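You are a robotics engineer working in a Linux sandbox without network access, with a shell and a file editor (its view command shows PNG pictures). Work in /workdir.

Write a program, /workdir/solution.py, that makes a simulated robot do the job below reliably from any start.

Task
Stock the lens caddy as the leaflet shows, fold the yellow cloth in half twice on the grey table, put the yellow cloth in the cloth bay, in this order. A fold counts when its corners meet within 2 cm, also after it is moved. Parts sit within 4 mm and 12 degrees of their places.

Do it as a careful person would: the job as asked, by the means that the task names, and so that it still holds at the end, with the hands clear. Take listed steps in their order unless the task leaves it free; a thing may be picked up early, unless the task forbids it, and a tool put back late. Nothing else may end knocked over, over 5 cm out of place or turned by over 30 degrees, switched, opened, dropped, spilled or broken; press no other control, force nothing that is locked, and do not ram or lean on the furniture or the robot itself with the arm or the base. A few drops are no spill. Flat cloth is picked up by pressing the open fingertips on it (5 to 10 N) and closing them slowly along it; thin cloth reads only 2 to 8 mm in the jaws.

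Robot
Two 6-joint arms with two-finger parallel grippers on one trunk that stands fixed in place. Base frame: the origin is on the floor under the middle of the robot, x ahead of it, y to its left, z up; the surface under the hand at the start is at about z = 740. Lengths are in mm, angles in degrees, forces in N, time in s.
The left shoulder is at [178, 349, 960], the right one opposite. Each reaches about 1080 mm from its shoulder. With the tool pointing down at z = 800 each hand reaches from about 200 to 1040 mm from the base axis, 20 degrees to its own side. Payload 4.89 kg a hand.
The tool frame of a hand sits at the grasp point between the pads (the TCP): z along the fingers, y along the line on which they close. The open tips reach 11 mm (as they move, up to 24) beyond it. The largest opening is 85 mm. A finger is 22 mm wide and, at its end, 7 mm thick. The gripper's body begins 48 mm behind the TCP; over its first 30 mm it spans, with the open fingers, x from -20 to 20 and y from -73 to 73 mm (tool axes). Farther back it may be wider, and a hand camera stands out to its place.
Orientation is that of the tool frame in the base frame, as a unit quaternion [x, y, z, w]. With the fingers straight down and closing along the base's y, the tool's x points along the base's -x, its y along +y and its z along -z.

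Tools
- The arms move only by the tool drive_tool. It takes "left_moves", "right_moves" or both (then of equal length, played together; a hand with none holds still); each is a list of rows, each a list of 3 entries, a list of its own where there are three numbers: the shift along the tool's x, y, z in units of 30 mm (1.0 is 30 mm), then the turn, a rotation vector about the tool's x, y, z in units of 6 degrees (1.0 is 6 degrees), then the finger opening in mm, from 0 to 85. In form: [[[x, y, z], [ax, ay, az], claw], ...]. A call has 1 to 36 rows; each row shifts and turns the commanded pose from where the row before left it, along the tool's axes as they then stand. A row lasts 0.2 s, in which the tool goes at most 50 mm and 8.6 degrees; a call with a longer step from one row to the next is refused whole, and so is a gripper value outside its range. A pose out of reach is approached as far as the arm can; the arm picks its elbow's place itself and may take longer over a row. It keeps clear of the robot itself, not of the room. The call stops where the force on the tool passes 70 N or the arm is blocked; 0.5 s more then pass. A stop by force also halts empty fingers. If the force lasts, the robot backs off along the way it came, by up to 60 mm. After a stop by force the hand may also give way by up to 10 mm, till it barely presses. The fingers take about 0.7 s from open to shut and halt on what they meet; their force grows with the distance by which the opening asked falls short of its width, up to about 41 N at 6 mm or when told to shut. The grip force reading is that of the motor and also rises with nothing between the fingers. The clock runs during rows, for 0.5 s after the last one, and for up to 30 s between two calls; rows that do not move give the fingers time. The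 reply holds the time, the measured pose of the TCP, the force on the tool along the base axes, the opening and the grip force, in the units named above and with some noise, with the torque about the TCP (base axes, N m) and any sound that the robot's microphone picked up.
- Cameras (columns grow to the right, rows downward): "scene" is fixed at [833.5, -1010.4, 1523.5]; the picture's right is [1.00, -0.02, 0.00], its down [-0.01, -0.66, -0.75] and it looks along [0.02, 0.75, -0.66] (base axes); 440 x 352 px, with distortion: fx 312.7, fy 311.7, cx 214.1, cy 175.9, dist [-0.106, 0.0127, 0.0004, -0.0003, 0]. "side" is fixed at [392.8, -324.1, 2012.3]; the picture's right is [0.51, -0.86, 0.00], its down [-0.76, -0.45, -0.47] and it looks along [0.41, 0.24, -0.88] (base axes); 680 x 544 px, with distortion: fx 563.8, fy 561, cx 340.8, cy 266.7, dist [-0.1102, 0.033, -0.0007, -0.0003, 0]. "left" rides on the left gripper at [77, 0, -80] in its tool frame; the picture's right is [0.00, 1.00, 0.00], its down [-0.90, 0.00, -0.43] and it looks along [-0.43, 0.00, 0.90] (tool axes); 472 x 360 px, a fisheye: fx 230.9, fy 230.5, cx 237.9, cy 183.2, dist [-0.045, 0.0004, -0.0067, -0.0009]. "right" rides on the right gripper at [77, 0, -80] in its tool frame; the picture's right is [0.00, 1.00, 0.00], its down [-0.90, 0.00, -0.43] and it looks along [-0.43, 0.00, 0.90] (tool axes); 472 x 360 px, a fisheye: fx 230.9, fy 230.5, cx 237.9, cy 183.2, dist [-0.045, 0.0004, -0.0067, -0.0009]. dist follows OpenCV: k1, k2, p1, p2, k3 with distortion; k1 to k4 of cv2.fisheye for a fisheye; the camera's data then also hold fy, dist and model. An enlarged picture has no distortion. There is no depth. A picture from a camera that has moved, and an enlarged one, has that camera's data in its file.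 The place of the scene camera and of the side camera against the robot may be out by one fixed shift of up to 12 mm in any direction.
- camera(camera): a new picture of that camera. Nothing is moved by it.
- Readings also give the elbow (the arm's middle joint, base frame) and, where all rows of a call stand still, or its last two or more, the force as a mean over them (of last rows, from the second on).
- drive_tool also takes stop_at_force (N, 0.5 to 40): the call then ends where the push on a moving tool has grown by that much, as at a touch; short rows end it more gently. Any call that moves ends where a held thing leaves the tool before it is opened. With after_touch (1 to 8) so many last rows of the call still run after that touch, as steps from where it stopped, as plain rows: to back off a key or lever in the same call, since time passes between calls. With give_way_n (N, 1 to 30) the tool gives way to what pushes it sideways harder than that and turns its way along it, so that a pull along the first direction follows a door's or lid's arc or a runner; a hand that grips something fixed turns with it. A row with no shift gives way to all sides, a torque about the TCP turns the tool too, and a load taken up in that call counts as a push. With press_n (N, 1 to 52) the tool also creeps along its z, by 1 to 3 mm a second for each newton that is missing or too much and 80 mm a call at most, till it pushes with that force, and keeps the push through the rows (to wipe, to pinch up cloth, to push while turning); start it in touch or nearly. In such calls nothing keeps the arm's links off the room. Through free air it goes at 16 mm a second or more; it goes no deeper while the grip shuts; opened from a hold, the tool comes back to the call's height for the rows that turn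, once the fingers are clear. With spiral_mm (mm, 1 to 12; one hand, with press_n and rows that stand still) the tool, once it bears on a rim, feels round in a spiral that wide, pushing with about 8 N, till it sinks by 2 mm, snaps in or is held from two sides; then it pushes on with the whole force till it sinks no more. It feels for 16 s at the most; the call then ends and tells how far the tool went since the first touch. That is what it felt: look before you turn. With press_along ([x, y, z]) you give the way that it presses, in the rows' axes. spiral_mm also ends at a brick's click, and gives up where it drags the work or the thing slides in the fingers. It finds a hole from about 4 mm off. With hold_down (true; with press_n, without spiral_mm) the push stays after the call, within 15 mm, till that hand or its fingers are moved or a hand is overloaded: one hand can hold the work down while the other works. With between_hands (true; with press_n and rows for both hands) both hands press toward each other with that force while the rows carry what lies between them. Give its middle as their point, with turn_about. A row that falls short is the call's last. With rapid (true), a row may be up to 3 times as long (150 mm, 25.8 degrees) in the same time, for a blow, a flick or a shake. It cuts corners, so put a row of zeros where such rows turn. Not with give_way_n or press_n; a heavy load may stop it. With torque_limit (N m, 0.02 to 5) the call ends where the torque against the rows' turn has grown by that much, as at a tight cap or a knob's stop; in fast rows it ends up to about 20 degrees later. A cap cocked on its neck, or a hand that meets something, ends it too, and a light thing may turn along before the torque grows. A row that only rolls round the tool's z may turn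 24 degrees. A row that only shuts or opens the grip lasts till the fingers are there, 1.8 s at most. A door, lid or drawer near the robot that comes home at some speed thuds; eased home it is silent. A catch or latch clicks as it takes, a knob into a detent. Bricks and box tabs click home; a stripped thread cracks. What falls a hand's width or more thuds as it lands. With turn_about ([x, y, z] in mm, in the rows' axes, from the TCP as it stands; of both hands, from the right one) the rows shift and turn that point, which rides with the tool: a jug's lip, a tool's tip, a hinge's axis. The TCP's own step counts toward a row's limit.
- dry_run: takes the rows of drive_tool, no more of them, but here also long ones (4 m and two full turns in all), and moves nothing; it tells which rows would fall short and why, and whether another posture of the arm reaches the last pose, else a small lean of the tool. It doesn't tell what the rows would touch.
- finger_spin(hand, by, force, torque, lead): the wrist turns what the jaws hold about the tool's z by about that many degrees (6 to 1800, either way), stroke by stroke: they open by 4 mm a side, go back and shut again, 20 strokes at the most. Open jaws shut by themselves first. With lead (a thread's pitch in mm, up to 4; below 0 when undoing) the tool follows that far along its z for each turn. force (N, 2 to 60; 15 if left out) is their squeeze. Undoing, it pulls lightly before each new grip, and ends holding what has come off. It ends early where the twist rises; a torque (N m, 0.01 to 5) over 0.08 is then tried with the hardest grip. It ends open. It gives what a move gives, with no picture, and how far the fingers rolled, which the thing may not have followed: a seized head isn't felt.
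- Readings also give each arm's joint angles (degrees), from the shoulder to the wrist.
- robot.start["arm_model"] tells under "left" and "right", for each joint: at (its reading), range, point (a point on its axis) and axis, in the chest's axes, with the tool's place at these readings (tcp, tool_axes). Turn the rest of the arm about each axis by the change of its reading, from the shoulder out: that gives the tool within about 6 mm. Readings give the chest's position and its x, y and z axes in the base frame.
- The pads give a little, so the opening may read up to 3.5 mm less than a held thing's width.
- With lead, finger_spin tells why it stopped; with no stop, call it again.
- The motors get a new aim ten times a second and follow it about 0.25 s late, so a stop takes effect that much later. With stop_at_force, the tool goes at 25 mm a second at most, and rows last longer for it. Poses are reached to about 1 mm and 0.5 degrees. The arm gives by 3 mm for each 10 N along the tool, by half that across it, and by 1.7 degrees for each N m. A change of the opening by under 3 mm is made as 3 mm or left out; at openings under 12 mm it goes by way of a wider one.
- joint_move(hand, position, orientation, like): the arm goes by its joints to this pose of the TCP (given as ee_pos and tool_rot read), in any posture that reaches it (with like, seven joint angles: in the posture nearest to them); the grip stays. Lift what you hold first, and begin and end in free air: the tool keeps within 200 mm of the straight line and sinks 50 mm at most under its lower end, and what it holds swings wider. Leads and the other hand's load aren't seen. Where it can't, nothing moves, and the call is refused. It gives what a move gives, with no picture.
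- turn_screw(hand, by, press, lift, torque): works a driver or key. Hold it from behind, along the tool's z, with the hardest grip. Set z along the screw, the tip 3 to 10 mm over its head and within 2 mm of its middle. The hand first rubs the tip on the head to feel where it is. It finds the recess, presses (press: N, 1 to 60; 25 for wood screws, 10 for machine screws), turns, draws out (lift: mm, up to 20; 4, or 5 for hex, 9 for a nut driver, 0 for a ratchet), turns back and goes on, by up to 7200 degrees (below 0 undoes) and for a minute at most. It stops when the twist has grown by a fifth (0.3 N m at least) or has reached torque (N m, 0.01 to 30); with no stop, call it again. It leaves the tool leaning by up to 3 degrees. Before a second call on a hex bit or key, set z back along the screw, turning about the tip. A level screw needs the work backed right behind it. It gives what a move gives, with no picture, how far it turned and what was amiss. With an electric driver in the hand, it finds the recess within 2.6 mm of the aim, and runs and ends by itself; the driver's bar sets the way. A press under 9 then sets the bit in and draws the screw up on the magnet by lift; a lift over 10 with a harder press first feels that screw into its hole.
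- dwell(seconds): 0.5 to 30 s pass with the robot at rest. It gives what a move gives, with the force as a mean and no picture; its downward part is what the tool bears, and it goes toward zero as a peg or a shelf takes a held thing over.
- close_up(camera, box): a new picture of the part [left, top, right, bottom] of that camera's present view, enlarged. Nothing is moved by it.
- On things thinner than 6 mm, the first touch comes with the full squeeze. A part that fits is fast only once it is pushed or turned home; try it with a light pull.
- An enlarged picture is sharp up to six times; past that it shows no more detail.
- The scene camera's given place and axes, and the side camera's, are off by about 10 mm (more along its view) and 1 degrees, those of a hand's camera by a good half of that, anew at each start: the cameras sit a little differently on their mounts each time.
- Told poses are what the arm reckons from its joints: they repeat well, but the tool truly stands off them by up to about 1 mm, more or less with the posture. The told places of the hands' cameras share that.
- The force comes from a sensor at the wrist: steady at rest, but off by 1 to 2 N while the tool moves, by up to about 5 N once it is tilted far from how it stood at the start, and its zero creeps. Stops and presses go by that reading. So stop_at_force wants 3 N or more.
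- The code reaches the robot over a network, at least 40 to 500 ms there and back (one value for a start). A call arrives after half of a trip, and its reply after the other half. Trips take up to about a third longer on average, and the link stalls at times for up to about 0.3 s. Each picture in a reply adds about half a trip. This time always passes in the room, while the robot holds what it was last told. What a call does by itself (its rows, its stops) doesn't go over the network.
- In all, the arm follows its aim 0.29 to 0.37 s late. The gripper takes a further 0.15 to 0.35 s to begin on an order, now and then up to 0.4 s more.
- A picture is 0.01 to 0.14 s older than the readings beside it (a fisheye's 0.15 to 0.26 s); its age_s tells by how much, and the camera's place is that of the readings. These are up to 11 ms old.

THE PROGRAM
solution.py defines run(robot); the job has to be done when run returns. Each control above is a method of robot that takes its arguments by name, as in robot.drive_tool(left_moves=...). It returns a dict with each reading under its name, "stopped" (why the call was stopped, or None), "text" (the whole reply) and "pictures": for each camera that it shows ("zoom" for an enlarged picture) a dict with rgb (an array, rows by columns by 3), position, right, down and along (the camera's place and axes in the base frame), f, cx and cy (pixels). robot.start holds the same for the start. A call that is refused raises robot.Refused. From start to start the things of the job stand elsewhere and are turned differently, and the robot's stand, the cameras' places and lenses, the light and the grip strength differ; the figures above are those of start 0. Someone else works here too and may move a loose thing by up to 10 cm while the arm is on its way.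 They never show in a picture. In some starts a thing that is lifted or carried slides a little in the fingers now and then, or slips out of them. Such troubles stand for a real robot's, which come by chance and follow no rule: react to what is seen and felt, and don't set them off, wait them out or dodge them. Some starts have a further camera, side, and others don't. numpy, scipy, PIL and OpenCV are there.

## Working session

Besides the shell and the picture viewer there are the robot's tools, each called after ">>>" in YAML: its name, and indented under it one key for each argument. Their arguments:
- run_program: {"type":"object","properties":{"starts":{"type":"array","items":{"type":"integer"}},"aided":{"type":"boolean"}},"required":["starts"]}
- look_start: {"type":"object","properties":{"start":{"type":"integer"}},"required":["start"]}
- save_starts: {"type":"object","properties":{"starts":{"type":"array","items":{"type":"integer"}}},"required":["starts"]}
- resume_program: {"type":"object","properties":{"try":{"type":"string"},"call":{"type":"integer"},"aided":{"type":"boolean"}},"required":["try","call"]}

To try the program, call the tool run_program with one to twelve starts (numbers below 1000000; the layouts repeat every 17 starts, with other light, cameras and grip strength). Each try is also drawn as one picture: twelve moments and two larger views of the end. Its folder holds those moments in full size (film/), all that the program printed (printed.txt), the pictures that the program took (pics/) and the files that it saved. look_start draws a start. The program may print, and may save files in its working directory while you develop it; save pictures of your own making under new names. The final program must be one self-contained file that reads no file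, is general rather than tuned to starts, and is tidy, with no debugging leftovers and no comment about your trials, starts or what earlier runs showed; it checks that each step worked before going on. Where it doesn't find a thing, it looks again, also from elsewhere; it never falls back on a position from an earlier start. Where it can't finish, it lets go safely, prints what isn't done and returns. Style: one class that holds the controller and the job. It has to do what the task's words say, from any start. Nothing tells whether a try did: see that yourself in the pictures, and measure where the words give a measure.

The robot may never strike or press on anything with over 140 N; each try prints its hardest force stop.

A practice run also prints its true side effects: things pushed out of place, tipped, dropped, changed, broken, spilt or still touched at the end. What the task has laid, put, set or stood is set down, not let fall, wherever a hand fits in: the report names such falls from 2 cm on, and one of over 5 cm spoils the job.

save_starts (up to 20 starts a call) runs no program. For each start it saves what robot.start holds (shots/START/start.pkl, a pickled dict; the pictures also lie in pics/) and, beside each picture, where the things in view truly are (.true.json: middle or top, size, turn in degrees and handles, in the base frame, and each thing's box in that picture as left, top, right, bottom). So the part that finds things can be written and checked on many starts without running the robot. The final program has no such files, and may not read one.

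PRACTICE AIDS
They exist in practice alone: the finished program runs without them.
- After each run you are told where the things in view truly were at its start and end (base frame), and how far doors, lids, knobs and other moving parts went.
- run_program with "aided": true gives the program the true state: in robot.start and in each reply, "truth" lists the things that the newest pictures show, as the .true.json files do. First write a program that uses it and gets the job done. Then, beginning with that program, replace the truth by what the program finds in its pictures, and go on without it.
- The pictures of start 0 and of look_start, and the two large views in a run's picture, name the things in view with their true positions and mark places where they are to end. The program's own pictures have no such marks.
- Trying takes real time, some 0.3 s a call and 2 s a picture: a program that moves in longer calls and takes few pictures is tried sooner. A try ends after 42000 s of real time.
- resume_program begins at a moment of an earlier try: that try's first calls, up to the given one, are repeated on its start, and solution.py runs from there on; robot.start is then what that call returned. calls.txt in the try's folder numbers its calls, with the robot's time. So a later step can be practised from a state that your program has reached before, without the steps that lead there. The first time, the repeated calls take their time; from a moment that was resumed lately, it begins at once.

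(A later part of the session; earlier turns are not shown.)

View /tmp/a.png

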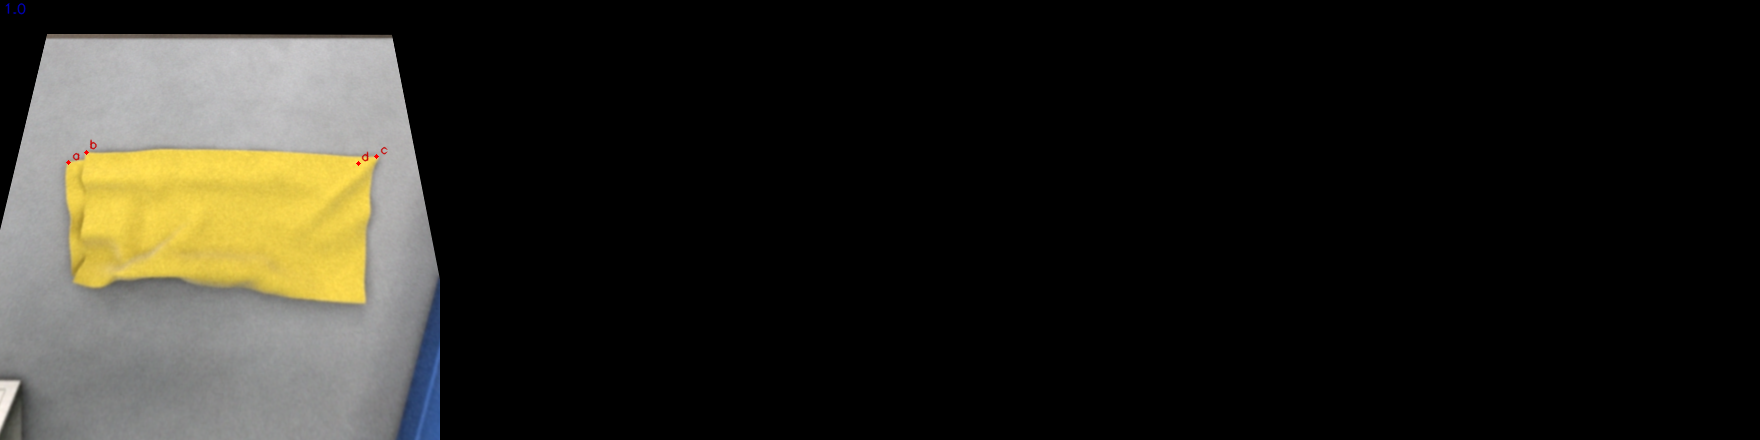

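```bash
cd /workdir
cat src/20_camera.py src/25_table.py src/30_caddy.py; cat ex_stock.py; tail -qn1 runs/010_start*/log.txt | cut -c1-80
```

```text
    # ----------------------------------------------------------------- cameras

    @staticmethod
    def project(picture, points):
        """The pixels at which a picture shows these points."""
        seen = (np.asarray(points, float) - picture["eye"]) @ picture["axes"]
        if picture.get("model") == "fisheye":
            aside = np.maximum(np.hypot(seen[..., 0], seen[..., 1]), 1e-9)
            angle = np.minimum(np.arctan2(aside, seen[..., 2]), 1.4)
            scale = angle * np.polyval(np.r_[picture["dist"][::-1], 1.0], angle ** 2) / aside
        else:
            scale = 1 / np.maximum(seen[..., 2], 1e-3)
        focal = np.array([picture["f"], picture.get("fy", picture["f"])])
        return seen[..., :2] * scale[..., None] * focal + [picture["cx"], picture["cy"]]

    @staticmethod
    def sample(image, pixels, outside=0.0):
        """The image's values at these pixels."""
        flat = np.clip(pixels.reshape(-1, 2), -9, 9999).astype(np.float32)
        grid = np.resize(flat, (len(flat) // 1000 + 1, 1000, 2))
        values = cv2.remap(np.asarray(image, np.float32), grid, None, cv2.INTER_LINEAR,
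                           borderValue=(outside,) * 4)
        return values.reshape(-1, *image.shape[2:])[:len(flat)].reshape(*pixels.shape[:-1], *image.shape[2:])

    @staticmethod
    def mounted(picture, mount):
        """The picture with its camera put right by the mount's shift and turn."""
        u, _, v = np.linalg.svd(np.array([picture["right"], picture["down"], picture["along"]]).T)
        axes = u @ v
        return dict(picture, eye=picture["position"] + axes @ mount[:3],
                    axes=axes @ Rotation.from_rotvec(mount[3:], degrees=True).as_matrix())

    def camera_at(self, hand, pose):
        """The hand's camera, without a picture, as it stands at a pose."""
        rotation = self.attitude(pose)
        told = {key: rotation.apply(self.lens[hand][key]) for key in ("position", "right", "down", "along")}
        told["position"] += pose[:3]
        return self.mounted({**self.lens[hand], **told}, self.mount[hand])

    def look(self, hand, points=None):
        """A new picture from a hand's camera, enlarged to the points if any are given."""
        pose = self.pose(hand)
        box = None
        if points is not None:
            pixels = self.project(self.camera_at(hand, pose), points).reshape(-1, 2)
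            low = np.maximum(pixels.min(0) - 3, 0)
            high = np.minimum(pixels.max(0) + 3, self.lens[hand]["rgb"].shape[1::-1])
            if 20 < (high - low).min() and (high - low).max() < 300:
                box = [int(edge) for edge in np.r_[low, high]]
        if box:
            picture = self.robot.close_up(camera=hand, box=box)["pictures"]["zoom"]
        else:
            picture = self.robot.camera(camera=hand)["pictures"][hand]
        return self.develop(hand, picture, pose, self.width(hand))

    def develop(self, hand, picture, pose, opening):
        """Adds to a picture its true camera, what the fingers hide, and colours set by the table's grey."""
        self.skews[hand].append(picture["position"] - pose[:3] - self.attitude(pose).apply(CAMERA_PLACE))
        position = picture["position"] - np.median(self.skews[hand], 0)
        picture = self.mounted(dict(picture, hand=hand, position=position, opening=opening), self.mount[hand])
        rgb = picture["rgb"].astype(np.float32)
        hidden = np.zeros(rgb.shape[:2], np.uint8)
        if picture.get("model") == "fisheye":
            rows, columns = np.indices(hidden.shape)
            hidden[np.hypot(columns - picture["cx"], rows - picture["cy"]) > 0.99 * picture["f"]] = 1
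        margin = 1.5 if self.mount[hand].any() else 6.0
        boxes = self.hand_boxes(opening)[:9]
        boxes[3, 0, 1], boxes[7, 1, 1] = max(boxes[3, 0, 1], 10), min(boxes[7, 1, 1], -10)
        boxes[8, 1, 2] = -55
        for low, high in boxes:
            corners = np.stack(np.meshgrid(*np.linspace(low - margin, high + margin, 4).T), -1).reshape(-1, 3)
            pixels = self.project(picture, pose[:3] + self.attitude(pose).apply(corners))
            cv2.fillConvexPoly(hidden, cv2.convexHull(np.clip(pixels, -3000, 3000).astype(np.int32)), 1)
        picture["open"] = 1.0 - hidden
        shown = rgb[hidden == 0]
        grey = shown[(np.ptp(shown, axis=1) < 0.2 * shown.max(1)) & (shown @ [1, -1.84, 1] > 0) & (shown.max(1) < 250)]
        if len(grey) > 500:
            grey = grey[grey.sum(1) > 0.6 * np.percentile(grey.sum(1), 90)]
            self.grey[hand] = np.maximum(np.median(grey, 0), 30)
        picture["tone"] = cv2.GaussianBlur(rgb, (0, 0), 0.7) / self.grey[hand].astype(np.float32)
        picture["hsv"] = cv2.cvtColor(picture["tone"], cv2.COLOR_RGB2HSV)
        return picture

    def coloured(self, picture, colour):
        """Which pixels show this colour; a speck is a small patch of greys that stands out."""
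        hue, saturation, value = np.moveaxis(picture["hsv"], -1, 0)
        if colour in COLOURS:
            first, last, pale, dark = COLOURS[colour]
            return ((hue - first) % 360 < last - first) & (saturation > pale) & (value > dark)
        if colour == "black":
            return value < 0.47
        if colour == "dusky":
            return (value < 0.34) | self.coloured(picture, "violet")
        if colour == "brown":
            return (value < 0.85) & (saturation < 0.55)
        if colour in ("white", "steel"):
            return (saturation < 0.25) & (value > (0.55 if colour == "white" else 0.25))
        if colour == "speck":
            spread = ndimage.maximum_filter(value, 11) - ndimage.minimum_filter(value, 11)
            return (spread > 0.16) & (ndimage.maximum_filter(saturation, 7) < 0.25)
        return value > -1

    @staticmethod
    def plane(low, high, pitch, z):
        """A level grid of points, indexed by x and then by y."""
        x, y = np.meshgrid(np.arange(low[0], high[0], pitch), np.arange(low[1], high[1], pitch), indexing="ij")
        return np.stack([x, y, np.full(x.shape, float(z))], -1)

    def share(self, pictures, images, grid):
        """The mean of an image per picture over the pictures that show each grid point, and their count."""
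        total, count = np.zeros(grid.shape[:-1]), np.zeros(grid.shape[:-1])
        for picture, image in zip(pictures, images):
            pixels = self.project(picture, grid)
            shown = self.sample(picture["open"], pixels) > 0.99
            total += shown * self.sample(image, pixels)
            count += shown
        return total / np.maximum(count, 1), count

    def viewpoint(self, hand, point, distance, yaw, lean=0.0):
        """The pose at which the camera sees the point from that far, clear of the fingers, or None.

        With no lean the fingers point straight down. The hand leans out as far as reach and wall demand.
        """
        point = np.asarray(point, float)
        yaw = self.wrap(yaw, self.bearing(hand, point))
        out = self.turn(-yaw).apply(self.unit((point - self.shoulder[hand]) * [1, 1, 0]))
        for more in range(0, 55, 5):
            pose = np.array([0, 0, 0, yaw, lean + more * out[0], more * out[1]], float)
            pose[:3] = point - self.attitude(pose).apply(distance * SIGHT + CAMERA_PLACE)
            if self.fits(hand, pose, 10) and self.corners(pose, 85.0)[:, 2].min() > TABLE_Z + 115:
                return pose
        return None

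    # ---------------------------------------------------- fitting known shapes

    def drawn(self, picture, body, points, tangents):
        """Pixels and pixel normals of a body's edge points, and the pixels per mm at each."""
        places = body[0] + body[1].apply(points)
        pixels = self.project(picture, places)
        along = self.unit(self.project(picture, places + 0.5 * body[1].apply(tangents)) - pixels)
        normals = np.stack([along[:, 1], -along[:, 0]], -1)
        across = self.unit(np.cross(body[1].apply(tangents), places - picture["eye"]))
        scale = np.abs(np.sum((self.project(picture, places + across) - pixels) * normals, -1))
        return pixels, normals, np.maximum(scale, 0.1)

    def edge_strength(self, picture, pixels, normals, blur):
        """How clearly, from 0 to 1, the picture has an edge across each normal."""
        key = ("tensor", round(blur, 1))
        if key not in picture:
            smooth = cv2.GaussianBlur(np.log(picture["tone"] + 0.12), (0, 0), max(0.6, 0.6 * blur))
            dy, dx = np.gradient(smooth, axis=(0, 1))
            tensor = np.stack([(dx * dx).sum(-1), (dx * dy).sum(-1), (dy * dy).sum(-1)], -1)
            picture[key] = cv2.GaussianBlur(tensor, (0, 0), max(0.5, 0.5 * blur)) * (1.5 + blur) ** 2
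        xx, xy, yy = np.moveaxis(self.sample(picture[key], pixels), -1, 0)
        across = xx * normals[..., 0] ** 2 + 2 * xy * normals[..., 0] * normals[..., 1] + yy * normals[..., 1] ** 2
        step = np.sqrt(np.maximum(across, 0)) - np.sqrt(np.maximum(xx + yy - across, 0))
        return np.maximum(step, 0) / (np.abs(step) + 0.12)

    def sweep(self, picture, shape, body, shifts, pitch):
        """How well the shape fits the picture at each of these shifts from the body's place."""
        points, tangents, patches = shape(picture, body)
        _, normals, scale = self.drawn(picture, body, points, tangents)
        pixels = self.project(picture, body[0] + shifts[:, None] + body[1].apply(points))
        shown = self.sample(picture["open"], pixels) > 0.99
        strength = self.edge_strength(picture, pixels, normals, 0.5 * pitch * np.median(scale))
        score = np.where(shown, strength, 0.15).mean(1)
        right = []
        for colour, places in patches.items():
            pixels = self.project(picture, body[0] + shifts[:, None] + body[1].apply(places))
            shown = self.sample(picture["open"], pixels) > 0.99
            right.append(np.where(shown, self.sample(self.coloured(picture, colour), pixels), 0.5).mean(1))
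        return score * np.mean(right, 0) ** 2 if right else score

    def search(self, picture, shape, body, span, pitch):
        """The best fit of the shape within span of the body's place, and its score."""
        shifts = self.plane((-span, -span), (span + 0.1, span + 0.1), pitch, 0).reshape(-1, 3)
        scores = self.sweep(picture, shape, body, shifts, pitch)
        return (body[0] + shifts[scores.argmax()], body[1]), scores.max()

    def match(self, picture, shape, body, reach):
        """Pairs the shape's edge points with the nearest clear edges within reach mm of them."""
        points, tangents, _ = shape(picture, body)
        pixels, normals, scale = self.drawn(picture, body, points, tangents)
        offsets = np.linspace(-1, 1, 41) * (reach * scale[:, None] + 1.5)
        line = pixels[:, None] + offsets[..., None] * normals[:, None]
        aside = normals[:, None, ::-1] * [1, -1]
        strip = sum(self.sample(picture["tone"], line + k * aside) for k in (-1.5, 0, 1.5)) / 3
        slope = np.linalg.norm(ndimage.gaussian_filter1d(strip, 1.5, axis=1, order=1), axis=-1)
        slope /= (strip.mean((1, 2))[:, None] + 0.12) * np.diff(offsets)[:, :1]
        peak = (slope > np.roll(slope, 1, 1)) & (slope >= np.roll(slope, -1, 1))
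        peak[:, [0, -1]] = False
        best = (slope * peak * np.exp(-np.linspace(-1.3, 1.3, 41) ** 2)).argmax(1)
        index = np.arange(len(points))
        shown = self.sample(picture["open"], line).min(1) > 0.99
        found = shown & peak[index, best] & (slope[index, best] > 0.03)
        return dict(picture=picture, points=points[found], pixels=line[index, best][found],
                    normals=normals[found] / scale[found, None], shown=shown.sum())

    def solve(self, matches, body, slack, axes=Rotation.identity()):
        """Moves the body, by about slack along and about the axes, onto its matched edges.

        With twelve slacks the camera's mount is fitted too. Returns the body and how
        much of its visible outline lies on edges.
        """
        slack = np.asarray(slack, float)
        free = slack > 0
        hand = matches[0]["picture"]["hand"]

        def unpack(values):
            change = np.zeros(len(slack))
            change[free] = values * slack[free]
            swing = Rotation.from_rotvec(axes.apply(change[3:6]), degrees=True)
            return (body[0] + axes.apply(change[:3]), swing * body[1]), change[6:]

        def misses(values):
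            moved, mount = unpack(values)
            out = []
            for pair in matches:
                picture = self.mounted(pair["picture"], mount) if len(mount) else pair["picture"]
                pixels = self.project(picture, moved[0] + moved[1].apply(pair["points"]).reshape(-1, 3))
                out.append(np.sum((pixels - pair["pixels"]) * pair["normals"], -1))
            return np.concatenate(out + [0.3 * values])

        if sum(len(pair["points"]) for pair in matches) < 12:
            return body, 0.0
        rough = least_squares(misses, np.zeros(free.sum()), loss="soft_l1", f_scale=0.3)
        fine = least_squares(misses, rough.x, loss="cauchy", f_scale=0.3)
        moved, mount = unpack(fine.x)
        if len(mount):
            self.mount[hand] = mount
        pixel = np.concatenate([np.linalg.norm(pair["normals"], axis=-1) for pair in matches])
        close = np.sum(np.abs(fine.fun[:-free.sum()]) < np.maximum(0.7, pixel))
        return moved, close / sum(pair["shown"] for pair in matches)

    def align(self, picture, shape, body, slack, reaches=(2.5, 1.2), axes=Rotation.identity()):
        """Fits the shape to the picture's edges from close by."""
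        quality = 0.0
        for reach in reaches:
            body, quality = self.solve([self.match(picture, shape, body, reach)], body, slack, axes)
        return body, quality

    # --------------------------------------------------------------- the table

    def survey(self, hand, views):
        """Pictures of the table from high above, for views given as x, y and lean."""
        pictures = []
        for x, y, lean in views:
            pose = self.viewpoint(hand, [x, y, TABLE_Z], 420, 0, lean)
            if pose is not None:
                self.travel(hand, pose, rest=2)
                pictures.append(self.look(hand))
                if self.held:
                    self.carried()
                    pictures[-1] = self.without(pictures[-1], [self.held])
        return pictures

    def spot_table(self, pictures):
        """The low and high corner of the table's top, or None."""
        grid = self.plane((250, -1000), (1300, 800), 4.0, TABLE_Z)
        grey = [(picture["hsv"][..., 1] < 0.13) & (picture["hsv"][..., 2] > 0.55)
                & (picture["tone"] @ [1, -1.88, 1] > 0) for picture in pictures]
        top = self.share(pictures, grey, grid)[0]
        bounds = np.zeros((2, 2))
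        for axis, least in ((1, 800), (0, 380)):
            steps = ndimage.gaussian_filter1d(top.sum(1 - axis), 1.0, order=1)
            line = grid[..., axis].mean(1 - axis)
            pairs = (steps[:, None] - steps) * (line - line[:, None] > least)
            bounds[:, axis] = line[list(np.unravel_index(pairs.argmax(), pairs.shape))]
            top *= np.abs(grid[..., 1] - (bounds[1, 1] - 300)) < 300
        return bounds if pairs.max() > 20 else None

    # --------------------------------------------------------------- the caddy

    def in_caddy(self, point):
        return self.caddy[0] + self.caddy[1].apply(point)

    def hole(self, name):
        """Where a part's foot stands when it is in its hole."""
        return self.in_caddy([*PARTS[name]["hole"][:2], CADDY_FLOOR])

    def caddy_shape(self, picture, body):
        """The rims of the empty holes and the walls' upper edges."""
        points, tangents = [], []
        for name, part in PARTS.items():
            if name not in self.stocked:
                x, y, radius = part["hole"]
                angle = np.linspace(0, 2 * np.pi, 40, endpoint=False)
                ring = np.stack([np.cos(angle), np.sin(angle), 0 * angle], -1)
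                points.append([x, y, FOAM_TOP] + radius * ring)
                tangents.append(np.cross(UP, ring))
        eye = body[1].inv().apply(picture["eye"] - body[0])
        for axis in (0, 1):
            for sign in (-1, 1):
                wall = np.zeros((int(CADDY_HALF[1 - axis] / 8), 3))
                wall[:, axis] = sign * CADDY_HALF[axis]
                wall[:, 1 - axis] = np.linspace(-0.95, 0.95, len(wall)) * CADDY_HALF[1 - axis]
                wall[:, 2] = CADDY_TOP if sign * eye[axis] < CADDY_HALF[axis] else 0.5
                points.append(wall)
                tangents.append(np.tile(np.eye(3)[1 - axis], (len(wall), 1)))
        return np.concatenate(points), np.concatenate(tangents), {}

    def spot_caddy(self, pictures):
        """The caddy's rough place from its blue bay and dark foam, or None."""
        grid = self.plane(self.table[0] - 30, self.table[1] + 30, 5.0, TABLE_Z + 20)
        blue = [self.coloured(picture, "blue") for picture in pictures]
        dark = [tint | (picture["hsv"][..., 2] < 0.62) for tint, picture in zip(blue, pictures)]
        blue, dark = (self.share(pictures, masks, grid)[0].astype(np.float32) for masks in (blue, dark))
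        around = self.plane((-200, -200), (201, 201), 5.0, 0)
        best, most = None, 0.75
        for angle in range(0, 360, 3):
            local = self.turn(-angle).apply(around.reshape(-1, 3))[:, :2].reshape(*around.shape[:2], 2)
            outside = (np.abs(local) - CADDY_HALF).max(-1)
            bay, foam = (outside < 0) & (local[..., 1] > -15), (outside < 0) & (local[..., 1] < -15)
            rim = (outside > 4) & (outside < 20)
            score = (cv2.filter2D(blue, -1, bay / bay.sum() - 0.5 * foam / foam.sum() - 0.5 * rim / rim.sum())
                     + cv2.filter2D(dark, -1, 0.7 * (foam / foam.sum() - rim / rim.sum())))
            if score.max() > most:
                most = score.max()
                best = grid.reshape(-1, 3)[score.argmax()] * [1, 1, 0] + TABLE_Z * UP, self.turn(angle)
        self.note("spot caddy", most)
        return best

    def fit_caddy(self, picture, span):
        """The caddy as a picture shows it, within span of where it was, and the fit's quality."""
        turns = [self.turn(angle) * self.caddy[1] for angle in ((-2.5, 0, 2.5) if span > 6 else (0,))]
        body, _ = max((self.search(picture, self.caddy_shape, (self.caddy[0], rotation), span, 2.0)
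                       for rotation in turns), key=lambda found: found[1])
        slack = [3, 3, 0, 0, 0, 2 if span > 6 else 0.2] if self.mount[picture["hand"]].any() else [3, 3, 5, 0.5, 0.5, 2]
        return self.align(picture, self.caddy_shape, body, slack, (3.0, 1.5, 1.0))

    def foam_corners(self):
        return self.in_caddy([[x, y, FOAM_TOP] for x in (-102, 102) for y in (-168, -8)])

    def calibrate(self, hand):
        """Finds how the hand's camera sits on its mount, from views of the caddy's holes."""
        self.opening[hand] = 85.0
        matches = []
        for yaw, distance, lean, aside in CALIBRATION_VIEWS:
            middle = self.in_caddy(FOAM_MIDDLE)
            yaw += self.bearing(hand, middle)
            poses = (self.viewpoint(hand, middle + self.turn(yaw).apply([0, aside, 0]), distance + more, yaw, lean)
                     for more in range(0, 200, 25))
            pose = next((pose for pose in poses if pose is not None), None)
            if pose is None:
                continue
            self.travel(hand, pose, TABLE_Z + 160, rest=2)
            picture = self.look(hand, self.foam_corners())
            body, quality = self.fit_caddy(picture, 26)
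            if quality > 0.55:
                matches.append(self.match(picture, self.caddy_shape, body, 1.0))
        if len(matches) < 4:
            return False
        slack = [20, 20, 0, 0, 0, 5, 1, 1, 1, 0.12, 0.12, 0.12]
        body, quality = self.solve(matches, self.caddy, slack)
        matches = [self.match(self.mounted(pair["picture"], self.mount[hand]), self.caddy_shape, body, 1.0)
                   for pair in matches]
        body, quality = self.solve(matches, body, slack)
        self.note("calibration", hand, self.mount[hand], quality, body[0], body[1].as_euler("ZYX", degrees=True)[0])
        if quality < 0.65:
            self.mount[hand] = np.zeros(6)
            return False
        self.caddy = body
        return True

def run(robot):
    j = Job(Counted(robot))
    try:
        pics = j.survey('right', [(560,-400,0),(820,-330,26)])
        j.park('right')
        pics += j.survey('left', [(560,30,0),(560,330,0),(840,330,26),(840,30,26)])
        j.table=j.spot_table(pics); j.note('table',j.table)
        j.find_things()
        rng=np.random.default_rng(int(j.caddy[0][0]))
        drop=list(rng.choice(list(PARTS),2,replace=False))
        for n in PARTS:
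            if n in drop and j.pick(n):
                p=j.pose('left'); q=p.copy(); q[:2]+=(j.hole(n)-p[:3])[:2]*rng.choice([.2,.5,.9]); q[4]+=rng.choice([-12,12])
                j.go('left',q); j.jaws({'left':85.},8); j.held=None; j.note('DROPPED',n); j.parts.pop(n)
            j.note('RESULT',n,j.stock(n))
        j.park('left')
    except Job.Unfinished as e:
        j.note('UNFINISHED',e)
 2883 1489.5 c783  RESULT inspection torch False
 2910 1527.3 c812  RESULT inspection torch True
 3532 1961.7 c760  RESULT inspection torch True
 2174 1106.7 c493  RESULT inspection torch True
 3719 1957.3 c939  RESULT inspection torch True
 1521  741.4 c400  RESULT inspection torch True
```

```bash
cd /workdir && cat src/45_spot.py; cat src/40_shapes.py | head -70
```

```text
    def surface(self, name, body):
        """Points all over a part."""
        heights, radii = np.array([point[:2] for point in PARTS[name]["profile"]], float).T
        angle = np.linspace(0, 2 * np.pi, 16, endpoint=False)
        ring = np.stack([np.cos(angle), np.sin(angle), 0 * angle], -1)
        heights = np.maximum.accumulate(heights) + 1e-3 * np.arange(len(heights))
        points = [np.interp(z, heights, radii) * ring + z * UP for z in np.linspace(0, self.height(name), 13)]
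        return body[0] + body[1].apply(np.concatenate(points))

    def without(self, picture, names):
        """The picture with these parts marked as hiding what lies behind them."""
        clear = picture["open"].copy()
        for name in names:
            pixels = np.clip(self.project(picture, self.surface(name, self.parts[name])), -3000, 3000)
            hull = cv2.convexHull(pixels.astype(np.int32))
            cv2.fillConvexPoly(clear, hull, 0.0)
            cv2.polylines(clear, [hull], True, 0.0, 3)
        return dict(picture, open=clear)

    def shows(self, picture, points):
        """Whether the points are in view, not far off and not behind the fingers."""
        points = np.atleast_2d(points)
        near = np.linalg.norm(points - picture["eye"], axis=-1) < 620
        return np.mean(near & (self.sample(picture["open"], self.project(picture, points)) > 0.99)) > 0.8

    def hints(self, name, pictures, level, count):
        """The places on a level over the table at which the pictures agree on a part's telling colour."""
        colour = PARTS[name]["mark"][0]
        grid = self.plane(self.table[0], self.table[1], 4.0, TABLE_Z + level)
        hint = self.share(pictures, [self.coloured(picture, colour) for picture in pictures], grid)[0]
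        hint = ndimage.gaussian_filter(hint, 1.5) - 0.7 * ndimage.gaussian_filter(hint, 9.0)
        for other, body in self.parts.items():
            middle = body[0] + body[1].apply(self.height(other) / 2 * UP)
            hint[np.linalg.norm(grid[..., :2] - middle[:2], axis=-1) < PARTS[other]["hole"][2] + 8] = 0
        hint[grid[..., 1] < self.table[1][1] - 900] = 0
        peaks = (hint == ndimage.maximum_filter(hint, 7)) & (hint > 0.1)
        return grid[peaks][np.argsort(-hint[peaks])[:4 * count if colour == "speck" else count]]

    def rate(self, name, pictures, bodies, span, pitch):
        """Shifts each guess at a part to where the pictures together fit it best; the best first, with scores."""
        shifts = self.plane((-span, -span), (span + 0.1, span + 0.1), pitch, 0).reshape(-1, 3)
        shape, found = self.part_shape(name), []
        for body in bodies:
            views = [picture for picture in pictures if self.shows(picture, body[0] + body[1].apply(30 * UP))]
            views = sorted(views, key=lambda picture: np.linalg.norm(picture["eye"] - body[0]))[:4]
            if views:
                scores = sum(self.sweep(picture, shape, body, shifts, pitch) for picture in views) / (len(views) + 0.4)
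                found.append((scores.max(), (body[0] + shifts[scores.argmax()], body[1])))
        return sorted(found, key=lambda entry: -entry[0])

    def resting(self, name, mark, heading, tilt):
        """A part tilted towards a heading, with its mark over this place and its lowest point on the ground."""
        rotation = Rotation.from_euler("ZY", [heading, tilt], degrees=True)
        foot = mark - rotation.apply(PARTS[name]["mark"][1] * UP)
        points = self.surface(name, (foot, rotation))
        lowest = points[points[:, 2].argmin()]
        return foot + (self.ground(mark if tilt % 90 == 0 else lowest) - lowest[2]) * UP, rotation

    def spot_part(self, name, pictures):
        """A part that stands upright, or None."""
        places = self.hints(name, pictures, PARTS[name]["mark"][1], 6)
        found = self.rate(name, pictures, [self.resting(name, place, 0, 0) for place in places], 12, 3.0)
        self.note("spot", name, [(round(float(s), 2), b[0].round().tolist()) for s, b in found[:3]])
        for score, body in found[:4]:
            body = body if score > 0.45 else score > 0.2 and self.inspect(name, body, 12)
            if body:
                return body
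        return None

    def spot_fallen(self, name, pictures):
        """A part that lies, leans or stands on its head, or None."""
        radius = PARTS[name]["hole"][2]
        places = [*self.hints(name, pictures, radius + 3, 3), *self.hints(name, pictures, FOAM_TOP + radius, 2)]
        guesses = [self.resting(name, place, heading, 90) for place in places for heading in range(0, 360, 20)]
        guesses += [self.resting(name, place, 0, tilt) for place in places for tilt in (0, 180)]
        tried = []
        for score, body in self.rate(name, pictures, guesses, 16, 4.0):
            mark = body[0] + body[1].apply(PARTS[name]["mark"][1] * UP)
            if len(tried) < 3 and score > 0.08 and all(np.linalg.norm(mark - other) > 50 for other in tried):
                tried.append(mark)
                self.note("fallen?", name, score, body[0], body[1].apply(UP))
                found = self.inspect_fallen(name, mark)
                if found:
                    return found
        return None

    def inspect_fallen(self, name, mark):
        """Looks from three sides at a part that may lie in any way near a place."""
        pictures = []
        for turn, lean in ((0, 0), (70, 22), (-70, 22)):
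            if self.go_see(mark, 280, turn, lean):
                pictures.append(self.without(self.look(WORKER, mark + 105 * AROUND), set(self.parts) - {name}))
        ways = [(heading, 90) for heading in range(0, 360, 10)] + [(0, 0), (0, 180)]
        ways += [(heading, tilt) for tilt in (15, 32, 50, 65, 78, 102, 115, 130) for heading in range(0, 360, 20)]
        guesses = [self.resting(name, mark, *way) for way in ways]
        guesses += [(foot + lift * UP, rotation) for foot, rotation in guesses[:36] for lift in (-18, 10, 20)]
        shape, fits = self.part_shape(name), []
        for _, body in self.rate(name, pictures, guesses, 16, 4.0)[:10]:
            for reach in (5.0, 3.0, 1.5, 1.0):
                matches = [self.match(picture, shape, body, reach) for picture in pictures]
                body, quality = self.solve(matches, body, [5, 5, 5, 8, 8, 0], body[1])
            fits += [(score * quality, body) for score, _ in self.rate(name, pictures, [body], 0, 1.5)]
        score, body = max(fits, key=lambda fit: fit[0], default=(0, None))
        for picture in pictures[:3] if body else ():
            self.note("fallen", name, score, body[0], body[1].apply(UP), picture=picture, shape=shape, body=body)
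        return body if score > 0.22 else None

    def ground(self, place):
        """The height of what a thing at this place would stand on."""
        local = self.caddy[1].inv().apply(np.r_[place[:2], TABLE_Z] - self.caddy[0])
        if (np.abs(local[:2]) > CADDY_HALF).any():
            return TABLE_Z
        sunk = any(np.hypot(*(local[:2] - part["hole"][:2])) < part["hole"][2] / 2 for part in PARTS.values())
        return TABLE_Z + (CADDY_FLOOR if sunk or local[1] > BAY_MIDDLE[1] - BAY_HALF[1] else FOAM_TOP)

    def fit_part(self, name, picture, body, span):
        """An upright part as a picture shows it within span of a place, or None."""
        shape = self.part_shape(name)
        nearer = [other for other, (place, _) in self.parts.items() if other != name
                  and np.linalg.norm(place - picture["eye"]) < np.linalg.norm(body[0] - picture["eye"])]
        picture = self.without(picture, nearer)
        body, score = self.search(picture, shape, body, span, 2.0)
        body, quality = self.align(picture, shape, body, [2, 2, 0, 0, 0, 0])
        self.note("fit", name, score, quality, body[0], picture=picture, shape=shape, body=body)
        return body if score > 0.27 and quality > 0.55 else None

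    def go_see(self, point, distance, turn, lean):
        """Brings the working hand's camera to bear on a point; tells whether it could."""
        for more in range(0, 150, 25):
            pose = self.viewpoint(WORKER, point, distance + more, self.bearing(WORKER, point) + turn, lean)
            if pose is not None:
                return not self.travel(WORKER, pose, rest=2)
        return False

    def inspect(self, name, body, span):
        """Looks closely, from one side after another, for an upright part near a place."""
        for turn in (0, 60, -60):
            if self.go_see(body[0] + 30 * UP, 250, turn, 25):
                found = self.fit_part(name, self.look(WORKER, self.around(name, body, span)), body, span)
                if found:
                    return found
        return None

    def around(self, name, body, span):
        """Points that bound a part wherever it is within span."""
        return (self.surface(name, body)[::4, None] + (span + 6) * AROUND).reshape(-1, 3)

    def overview(self):
        """Pictures of the end of the table that the caddy and the parts are on."""
        (front, _), (back, left) = self.table
        near, far = [[(x, left - y, lean) for y in (110, 370, 630)] for x, lean in ((front + 110, 0), (back - 150, 10))]
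        return self.survey(WORKER, near + far[::-1])

    def find_caddy(self, pictures):
        """Finds the caddy anew, and with it the parts that it holds."""
        body = self.spot_caddy(pictures)
        if body is None:
            return False
        self.caddy = body
        if not self.mount[WORKER].any():
            return self.calibrate(WORKER)
        for turn in (0, 70, -70):
            if self.go_see(self.in_caddy(FOAM_MIDDLE), 330, turn, 0) and self.follow_caddy(self.look(WORKER), 16):
                return True
        return False

    def follow_caddy(self, picture, span):
        """Brings the caddy's place up to date from a picture; tells whether the picture showed it."""
        if self.held:
            self.carried()
        body, quality = self.fit_caddy(self.without(picture, self.parts), span)
        self.note("caddy", quality, body[0], body[1].as_euler("ZYX", degrees=True)[0], picture=self.without(picture, self.parts), shape=self.caddy_shape, body=body)
        if quality < 0.55:
            return False
        self.caddy = body
        self.parts.update({name: (self.hole(name), Rotation.identity()) for name in self.stocked})
        return True

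    def find_things(self):
        """Finds the caddy, the cloth and every loose part anew."""
        self.parts = {}
        for _ in range(3):
            pictures = self.overview()
            if self.find_caddy(pictures):
                break
        else:
            raise self.Unfinished("the caddy was not found")
        pictures = [self.mounted(picture, self.mount[WORKER]) for picture in pictures]
        grid = self.plane(self.table[0], self.table[1], 8.0, TABLE_Z + 20)
        yellow = self.share(pictures, [self.coloured(picture, "yellow") for picture in pictures], grid)[0]
        self.heap = grid[ndimage.binary_opening(yellow > 0.5, iterations=2)]
        for spot in (self.spot_part, self.spot_fallen):
            for name in sorted(PARTS, key=lambda name: PARTS[name]["mark"][0] == "speck"):
                body = name not in self.parts and spot(name, pictures)
                if body:
                    self.parts[name] = body

    # ---------------------------------------------------------- seeing the parts

    @staticmethod
    def height(name):
        return max(point[0] for point in PARTS[name]["profile"])

    @staticmethod
    def tilt(body):
        return np.degrees(np.arccos(np.clip(body[1].apply(UP)[2], -1, 1)))

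    def part_shape(self, name):
        """The function that gives a part's visible edges and colour patches in a picture."""
        profile = PARTS[name]["profile"]
        heights = np.array([0.0] + [point[0] for point in profile] + [profile[-1][0]])
        radii = np.array([0.0] + [point[1] for point in profile] + [0.0])
        colours = [profile[0][2]] + [point[2] for point in profile]
        slopes = self.unit(np.stack([np.diff(radii), np.diff(heights)], -1))
        angle = np.linspace(0, 2 * np.pi, 36, endpoint=False)
        ring = np.stack([np.cos(angle), np.sin(angle), 0 * angle], -1)
        section = np.stack([np.where(radii > 0, radii, -2), heights + 1], -1)
        solid = cv2.fillPoly(np.zeros((1000, 300), np.uint8), [(10 * section).astype(np.int32)], 1)
        solid = cv2.erode(solid, np.ones((7, 7), np.uint8))

        def shape(picture, body):
            eye = body[1].inv().apply(picture["eye"] - body[0])

            def visible(points):
                rays = points[:, None] + np.arange(2, 80, 2.0)[:, None] * self.unit(eye - points)[:, None]
                cuts = np.stack([np.hypot(rays[..., 0], rays[..., 1]), rays[..., 2] + 1], -1)
                columns, rows = np.moveaxis(np.clip(10 * cuts, 0, [299, 999]).astype(int), -1, 0)
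                return ~solid[rows, columns].any(1) & (points[:, 2] > foam)

            square = np.array([np.sum((dz * ring - dr * UP) * self.unit(eye - radii[k] * ring - heights[k] * UP), -1)
                               for k, (dr, dz) in enumerate(slopes)])
            facing = square > 0
            sunk = self.caddy is not None and max(self.ground(body[0]), body[0][2]) < TABLE_Z + 2 * CADDY_FLOOR
            foam = FOAM_TOP - CADDY_FLOOR + 1 if sunk and self.ground(body[0]) > TABLE_Z and self.tilt(body) < 15 else -1
            points, tangents, patches = [], [], {}
            for k, (dr, dz) in enumerate(slopes):
                if k:
                    marked = colours[k] != colours[k - 1]
                    rim = (facing[k] != facing[k - 1]) | (facing[k] & marked)
                    rim &= np.arange(len(ring)) % (1 if radii[k] > 10 else 2) == 0
                    points.append(radii[k] * ring[rim] + heights[k] * UP)
                    tangents.append(np.cross(UP, ring[rim]))
                length = np.hypot(radii[k + 1] - radii[k], heights[k + 1] - heights[k])
                steps = (np.arange(int(length / 3)) + 0.5)[:, None] * length / max(int(length / 3), 1)
                graze = (radii[k] + dr / max(dz, 1e-6) * (eye[2] - heights[k])) / np.hypot(*eye[:2])
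                for sign in (-1, 1) if abs(graze) < 1 else ():
                    out = self.turn(sign * np.degrees(np.arccos(graze))).apply(self.unit(eye * [1, 1, 0]))
                    points.append((radii[k] + steps * dr) * out + (heights[k] + steps * dz) * UP)
                    tangents.append(np.tile(dr * out + dz * UP, (len(steps), 1)))
                front = ring[square[k] > max(0.25, 0.7 * square[k].max())][1::3]
                for step in steps[1:-1:2, 0] if radii[k] > 7 else ():
                    patch = (radii[k] + step * dr) * front + (heights[k] + step * dz) * UP
                    patches.setdefault(colours[k], []).extend(patch[visible(patch)])
            points, tangents = np.concatenate(points), np.concatenate(tangents)
            shown = visible(points)
            patches = {colour: np.array(patch) for colour, patch in patches.items() if len(patch) > 3}
            return points[shown], tangents[shown], patches

        return shape
```

```bash
cd /workdir && cat src/50_stock.py
```

```text
    # ------------------------------------------------------- stocking the caddy

    def obstacles(self, name):
        """Points on the caddy and on every part but this one."""
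        top = self.plane(-CADDY_HALF, CADDY_HALF + 1, 7.0, CADDY_TOP).reshape(-1, 3)
        wall = (CADDY_HALF - np.abs(top[:, :2])).min(1) < 5
        foam = top[top[:, 1] < BAY_MIDDLE[1] - BAY_HALF[1]] - (CADDY_TOP - FOAM_TOP) * UP
        parts = [self.surface(other, body) for other, body in self.parts.items() if other != name]
        return np.vstack([self.in_caddy(top[wall]), self.in_caddy(foam), self.heap, *parts])

    def grasp(self, name, foot, yaw, pitch):
        """The pose that has an upright part at this place between the pads."""
        height, width = PARTS[name]["hold"]
        pose = np.array([0, 0, 0, yaw, pitch, 0], float)
        lean = np.radians(abs(pitch))
        pinch = foot + (height + 10 * np.cos(lean) + 11 * np.sin(lean)) * UP
        pose[:3] = pinch - self.attitude(pose).apply((self.tip_length(width) - 10) * UP)
        return pose

    def room(self, pose, opening, points):
        """The room round the working hand on its way down to a pose, up to 12 mm; below zero it can't go there."""
        way = [self.raised(pose, by) for by in (0, 15, 35, 60, 125)]
        if self.corners(pose, opening)[:, 2].min() < TABLE_Z + 1:
            return -1.0
        if not all(self.fits(WORKER, passed, 0, opening) for passed in way):
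            return -1.0
        return min(12.0, *(self.gap(passed, opening, points) for passed in way[:4]))

    def roomiest(self, name, pose_at, opening):
        """Of the poses that a function gives for each yaw, the one with the most room, and that room."""
        place = pose_at(0)[:3]
        points = self.obstacles(name)
        points = points[np.linalg.norm(points[:, :2] - place[:2], axis=1) < 260]
        poses = {turn: pose_at(self.bearing(WORKER, place) + turn) for turn in range(-140, 141, 10)}
        rooms = {turn: self.room(pose, opening, points) - abs(turn) / 100 for turn, pose in poses.items()}
        turn = max(rooms, key=rooms.get)
        return rooms[turn], poses[turn]

    def plan(self, name):
        """The pose and opening with which to pick a part so that it can also be set into its hole."""
        width, plans = PARTS[name]["hold"][1], []
        for pitch in (0, 10, -10, 20, -20, 30, 40):
            put = self.roomiest(name, lambda yaw: self.grasp(name, self.hole(name), yaw, pitch), width + RELEASE)[0]
            for spare in (18, 9):
                room, pose = self.roomiest(name, lambda yaw: self.grasp(name, self.parts[name][0], yaw, pitch), width + spare)
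                if room > -0.9:
                    plans.append((min(room, put + 2, spare / 2) - abs(pitch) / 10, pose, width + spare))
            if plans and max(plan[0] for plan in plans) > 5:
                break
        self.note("plan", name, *max(plans, key=lambda plan: plan[0], default=[None]))
        return max(plans, key=lambda plan: plan[0])[1:] if plans else None

    def unmoved(self, picture):
        """Whether the loose parts in this picture still are where they were seen."""
        for name, body in self.parts.items():
            clear = self.without(picture, set(self.parts) - {name})
            if name not in self.stocked and self.shows(clear, self.surface(name, body)):
                if self.search(picture, self.part_shape(name), body, 8, 2.0)[1] < 0.2:
                    self.note("moved", name, picture=picture, shape=self.part_shape(name), body=body)
                    return False
        return True

    def pick(self, name):
        """Takes an upright part up; tells whether it is in the hand."""
        found = self.inspect(name, self.parts[name], 14)
        if found is None or not self.unmoved(self.look(WORKER)):
            return False
        self.parts[name] = found
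        plan = self.plan(name)
        if plan is None:
            return False
        pose, self.opening[WORKER] = plan
        height = PARTS[name]["hold"][0]
        if self.travel(WORKER, self.raised(pose, CARRY - height), pose[2] + CARRY, rest=2):
            return False
        for rise in (self.height(name) + 8 - height, 0):
            found = self.fit_part(name, self.look(WORKER, self.around(name, self.parts[name], 8)), self.parts[name], 8)
            if found is not None:
                self.parts[name] = found
                pose = self.grasp(name, found[0], *pose[3:5])
            if found is None or self.lower(self.raised(pose, rise)) > 2:
                self.go(WORKER, self.raised(pose, CARRY))
                return False
        return self.take(name)

    def lower(self, pose, step=5.0):
        """Brings the working hand over a pose and down to it till it touches; returns the height left."""
        over = np.r_[pose[:2], self.pose(WORKER)[2], pose[3:]]
        self.go(WORKER, over, pose, step=step, rest=2, stop_at_force=6)
        return self.pose(WORKER)[2] - pose[2]

    def take(self, name):
        """Shuts the fingers on a part and lifts it; tells whether it came along."""
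        self.jaws({WORKER: PARTS[name]["hold"][1] - SQUEEZE}, 5)
        self.note("grip", name, self.width(WORKER), self.now[WORKER + "_grip_force"], self.now[WORKER + "_force"])
        here, (foot, rotation) = self.pose(WORKER), self.parts[name]
        back = self.attitude(here).inv()
        axis = self.unit(back.apply(rotation.apply(UP)) * [1, 0, 1])
        swing = Rotation.from_euler("y", np.arctan2(axis[0], axis[2]))
        self.held, self.in_hand = name, (back.apply(foot - here[:3]) * [1, 0, 1], swing)
        if self.holds():
            self.go(WORKER, self.raised(here, 10), step=5.0)
        if self.holds():
            self.go(WORKER, self.raised(here, TABLE_Z + CARRY - min(foot[2], here[2])), step=25.0, rest=2)
        return self.holds()

    def holds(self):
        """Whether the jaws still stand on the part. If they don't, the hand is opened and drawn up."""
        if self.held and "left the tool" in (self.now["stopped"] or ""):
            self.jaws({WORKER: self.opening[WORKER]}, 4)
        if self.held and not self.opening[WORKER] + 1.0 < self.width(WORKER) < PARTS[self.held]["hold"][1] + 7:
            self.note("LOST", self.held, self.width(WORKER), self.pose(WORKER))
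            self.let_go()
        return self.held is not None

    def let_go(self):
        """Opens the fingers a little and draws them straight up."""
        self.jaws({WORKER: max(PARTS[self.held]["hold"][1], self.width(WORKER)) + RELEASE}, 4)
        self.held = None
        here = self.pose(WORKER)
        self.go(WORKER, self.raised(here, max(0.0, TABLE_Z + 165 - here[2])), step=25.0, rest=2)

    def carried(self):
        """The held part as it stands in the room now."""
        pose = self.pose(WORKER)
        rotation = self.attitude(pose)
        self.parts[self.held] = pose[:3] + rotation.apply(self.in_hand[0]), rotation * self.in_hand[1]
        return self.parts[self.held]

    def fit_held(self, picture):
        """Sees how far the part has slid in the fingers; tells whether it could be made out."""
        name = self.held
        pose, outline = self.pose(WORKER), self.part_shape(name)
        rotation = self.attitude(pose)
        pinch, (foot, upright) = pose[:3] + rotation.apply(12 * UP), self.carried()
        squash = max(0.0, 1 - (self.width(WORKER) + 1.2) / PARTS[name]["hold"][1])
        across = upright.inv().apply(rotation.apply([0, 1, 0]))

        def shape(picture, body):
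            points, tangents, _ = outline(picture, body)
            points = points - squash * np.outer(points @ across, across)
            telling = np.abs(tangents @ across) > 0.6
            telling |= np.arange(len(points)) % 4 == 0
            return points[telling], tangents[telling], {}

        slides = self.plane((-8, -8), (8.1, 18), 1.0, 0)[..., [0, 2, 1]]
        fits = []
        for tilt in (0, -6, 6, -12, 12, -18, 18):
            swing = Rotation.from_rotvec(rotation.apply([0, tilt, 0]), degrees=True)
            start = pinch + swing.apply(foot - pinch), swing * upright
            scores = self.sweep(picture, shape, start, rotation.apply(slides.reshape(-1, 3)), 1.0)
            scores = scores.reshape(slides.shape[:2])
            peaks = scores == ndimage.maximum_filter(scores, 4)
            for slide in slides[peaks][np.argsort(-scores[peaks])[:1 if tilt else 4]]:
                body = start[0] + rotation.apply(slide), start[1]
                body, quality = self.align(picture, shape, body, [0.5, 0, 0.5, 0, 1 if tilt else 0, 0], (1.0,), rotation)
                score = self.sweep(picture, shape, body, np.zeros((1, 3)), 0.5)[0] + quality / 3
                fits.append((score - 0.004 * np.linalg.norm(slide) - (0.07 + 0.003 * abs(tilt) if tilt else 0), quality, tilt, body))
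        score, quality, tilt, body = max(fits, key=lambda fit: fit[0])
        self.note("held", name, score, quality, rotation.inv().apply(body[0] - foot), tilt, self.width(WORKER), picture=picture, shape=shape, body=body)
        if score < 0.45:
            return False
        self.in_hand = rotation.inv().apply(body[0] - pose[:3]), rotation.inv() * body[1]
        self.carried()
        return True

    def placing(self, foot, yaw, tilt=0.0):
        """The pose at this yaw that has the held part's foot at a place, upright or at a tilt."""
        axis = self.in_hand[1].apply(UP)
        upright = np.degrees(np.arctan2(-axis[0], -axis[2]))
        pose = np.array([0, 0, 0, yaw, upright - np.sign(upright) * tilt, 0])
        pose[:3] = foot - self.attitude(pose).apply(self.in_hand[0])
        return pose

    def insert(self):
        """Sets the held part into its hole; tells whether it went home."""
        name = self.held
        for _ in range(2):
            room, pose = self.roomiest(name, lambda yaw: self.placing(self.hole(name), yaw), PARTS[name]["hold"][1] + RELEASE)
            pose = self.raised(pose, CARRY)
            if room < -0.9 or self.travel(WORKER, pose, pose[2], step=30.0, rest=2) or not self.holds():
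                return False
            picture = self.look(WORKER)
            self.fit_held(picture)
            if self.follow_caddy(picture, 12):
                break
            self.find_things()
        else:
            return False
        for rise in (FOAM_TOP + 8, FOAM_TOP + 2):
            if self.lower(self.placing(self.hole(name) + rise * UP, pose[3])) > 2:
                self.go(WORKER, self.raised(self.pose(WORKER), 6), rest=2)
            if not self.holds():
                return False
            view = [self.around(name, self.carried(), 8), self.around(name, (self.hole(name), self.caddy[1]), 30)]
            picture = self.look(WORKER, np.vstack(view))
            self.fit_held(picture)
            if not self.follow_caddy(picture, 4) and not self.follow_caddy(self.look(WORKER), 8):
                return False
        home = self.placing(self.hole(name), pose[3])
        self.settle(WORKER, self.raised(home, FOAM_TOP))
        left = self.lower(self.raised(home, -4), 2.0) - 4
        self.note("insert", name, self.pose(WORKER) - home, self.now[WORKER + "_force"])
        if left > 5 and self.holds():
            down = self.attitude(home).inv().apply(-UP).tolist()
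            self.drive({WORKER: self.still(WORKER, 4)}, press_n=9, spiral_mm=4, press_along=down)
            self.note("spiral", self.pose(WORKER) - home)
        return self.holds() and self.pose(WORKER)[2] < home[2] + 7

    def seated(self, name, picture):
        """Whether a picture shows a part sitting upright at the bottom of its hole."""
        shape, home = self.part_shape(name), (self.hole(name), Rotation.identity())
        self.parts[name] = home
        nearer = [other for other in self.parts if other != name and self.height(other) > self.height(name) - 25]
        clear = self.without(picture, nearer)
        body, quality = self.align(clear, shape, home, [1, 1, 2, 1, 1, 0])
        score = self.sweep(clear, shape, body, np.zeros((1, 3)), 1.5)[0]
        top = self.height(name) * UP
        miss = body[0] + body[1].apply(top) - home[0] - top
        self.note("seated", name, score, quality, miss, self.tilt(body), picture=picture, shape=shape, body=body)
        return quality > 0.55 and score > 0.25 and np.hypot(*miss[:2]) < 5.5 and miss[2] < 8 and self.tilt(body) < 8

    def check_seat(self, name):
        """Looks, from one side after another, whether a part sits in its hole, and keeps the count."""
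        home = self.hole(name), self.caddy[1]
        self.stocked.discard(name)
        for turn in (0, 90, -90):
            if self.go_see(home[0] + 40 * UP, 240, turn, 15) and self.seated(name, self.look(WORKER, self.around(name, home, 15))):
                self.stocked.add(name)
                return True
        return False

    def set_down(self):
        """Stands the held part on a free place of the table, or lays it there if it can't be turned so far."""
        name, here = self.held, self.pose(WORKER)
        self.go(WORKER, self.raised(here, max(0.0, TRAVEL_Z - here[2])), step=25.0, rest=2)
        if not self.holds():
            return
        self.fit_held(self.look(WORKER))
        tilt, radius = (0, 0) if abs(self.placing(here[:3], 0)[4]) < 72 else (90, PARTS[name]["hole"][2] - 1)
        places = self.plane(self.table[1] - [np.ptp(self.table[:, 0]) - 70, 680], self.table[1] - 70, 20.0, TABLE_Z).reshape(-1, 3)
        free = np.linalg.norm(places[:, None, :2] - self.obstacles(name)[::3, :2], axis=-1).min(1)
        free *= [self.ground(place) == TABLE_Z for place in places]
        order = np.argsort(np.linalg.norm(places - here[:3], axis=1) / 20 - np.minimum(free, 85))
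        options = [self.roomiest(name, lambda yaw: self.placing(place + radius * UP, yaw, tilt), PARTS[name]["hold"][1] + RELEASE)
                   for place in places[order[:24:3]]]
        pose = max(options, key=lambda option: min(option[0], 8))[1]
        self.travel(WORKER, self.raised(pose, CARRY), step=25.0, rest=2)
        if self.holds():
            self.fit_held(self.look(WORKER))
            pose = self.placing(self.carried()[0] * [1, 1, 0] + (TABLE_Z + radius) * UP, pose[3], tilt)
            self.lower(self.raised(pose, 12))
            self.lower(self.raised(pose, -12), 2.0)
        if self.holds():
            self.note("set down", name, self.carried()[0], self.tilt(self.carried()), self.pose(WORKER))
            self.let_go()

    def take_fallen(self, name):
        """Takes a fallen part up in a way that lets the hand turn it upright; tells whether it is held."""
        body, (height, width) = self.parts[name], PARTS[name]["hold"]
        axis, points, plans = body[1].apply(UP), self.obstacles(name), []
        floor = self.surface(name, body)[:, 2].min() + 2.5
        for yaw in self.wrap(self.heading(axis) + np.arange(0, 360, 30), self.bearing(WORKER, body[0])):
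            ahead, aside, up = self.turn(-yaw).apply(axis)
            swing = np.degrees(np.arctan2(ahead, up))
            swing -= 90 * np.sign(swing) * (abs(swing) > 125)
            for pitch, along, spare in product(range(-60, 61, 10), (8, 0, 16), (22, 12)):
                if abs(aside) < 0.1 and -66 < pitch + swing < 52:
                    pose = np.array([0, 0, 0, yaw, pitch, 0], float)
                    pose[:3] = body[0] + (height + along) * axis - self.attitude(pose).apply((self.tip_length(width) - 10) * UP)
                    lift = max(0.0, floor - self.corners(pose, width)[:32, 2].min())
                    room = self.room(self.raised(pose, lift), width + spare, points)
                    ease = min(room, spare / 2) - max(abs(pitch), abs(pitch + swing)) / 10 - abs(along - 8) / 8
                    plans += [(ease, self.raised(pose, lift), width + spare)] if room >= 0 else []
        self.note("fallen plan", name, *max(plans, key=lambda plan: plan[0], default=[None]))
        if not plans:
            return False
        _, pose, self.opening[WORKER] = max(plans, key=lambda plan: plan[0])
        if self.travel(WORKER, self.raised(pose, CARRY)) or self.lower(pose) > 4:
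            self.go(WORKER, self.raised(pose, CARRY))
            return False
        return self.take(name)

    def stock(self, name):
        """Puts one part into its hole; tells whether it sits there."""
        for attempt in range(7):
            if attempt or name not in self.parts:
                self.opening[WORKER] = 85.0
                self.note("again", name, picture=self.look(WORKER))
                self.find_things()
            if name not in self.parts:
                if attempt > 1:
                    return False
            elif np.linalg.norm(self.parts[name][0] - self.hole(name)) < 6 and self.check_seat(name):
                return True
            elif self.tilt(self.parts[name]) > 8:
                self.take_fallen(name)
            elif self.pick(name) and self.insert():
                self.let_go()
                if self.check_seat(name):
                    return True
            if self.holds():
                self.set_down()
        return False
```

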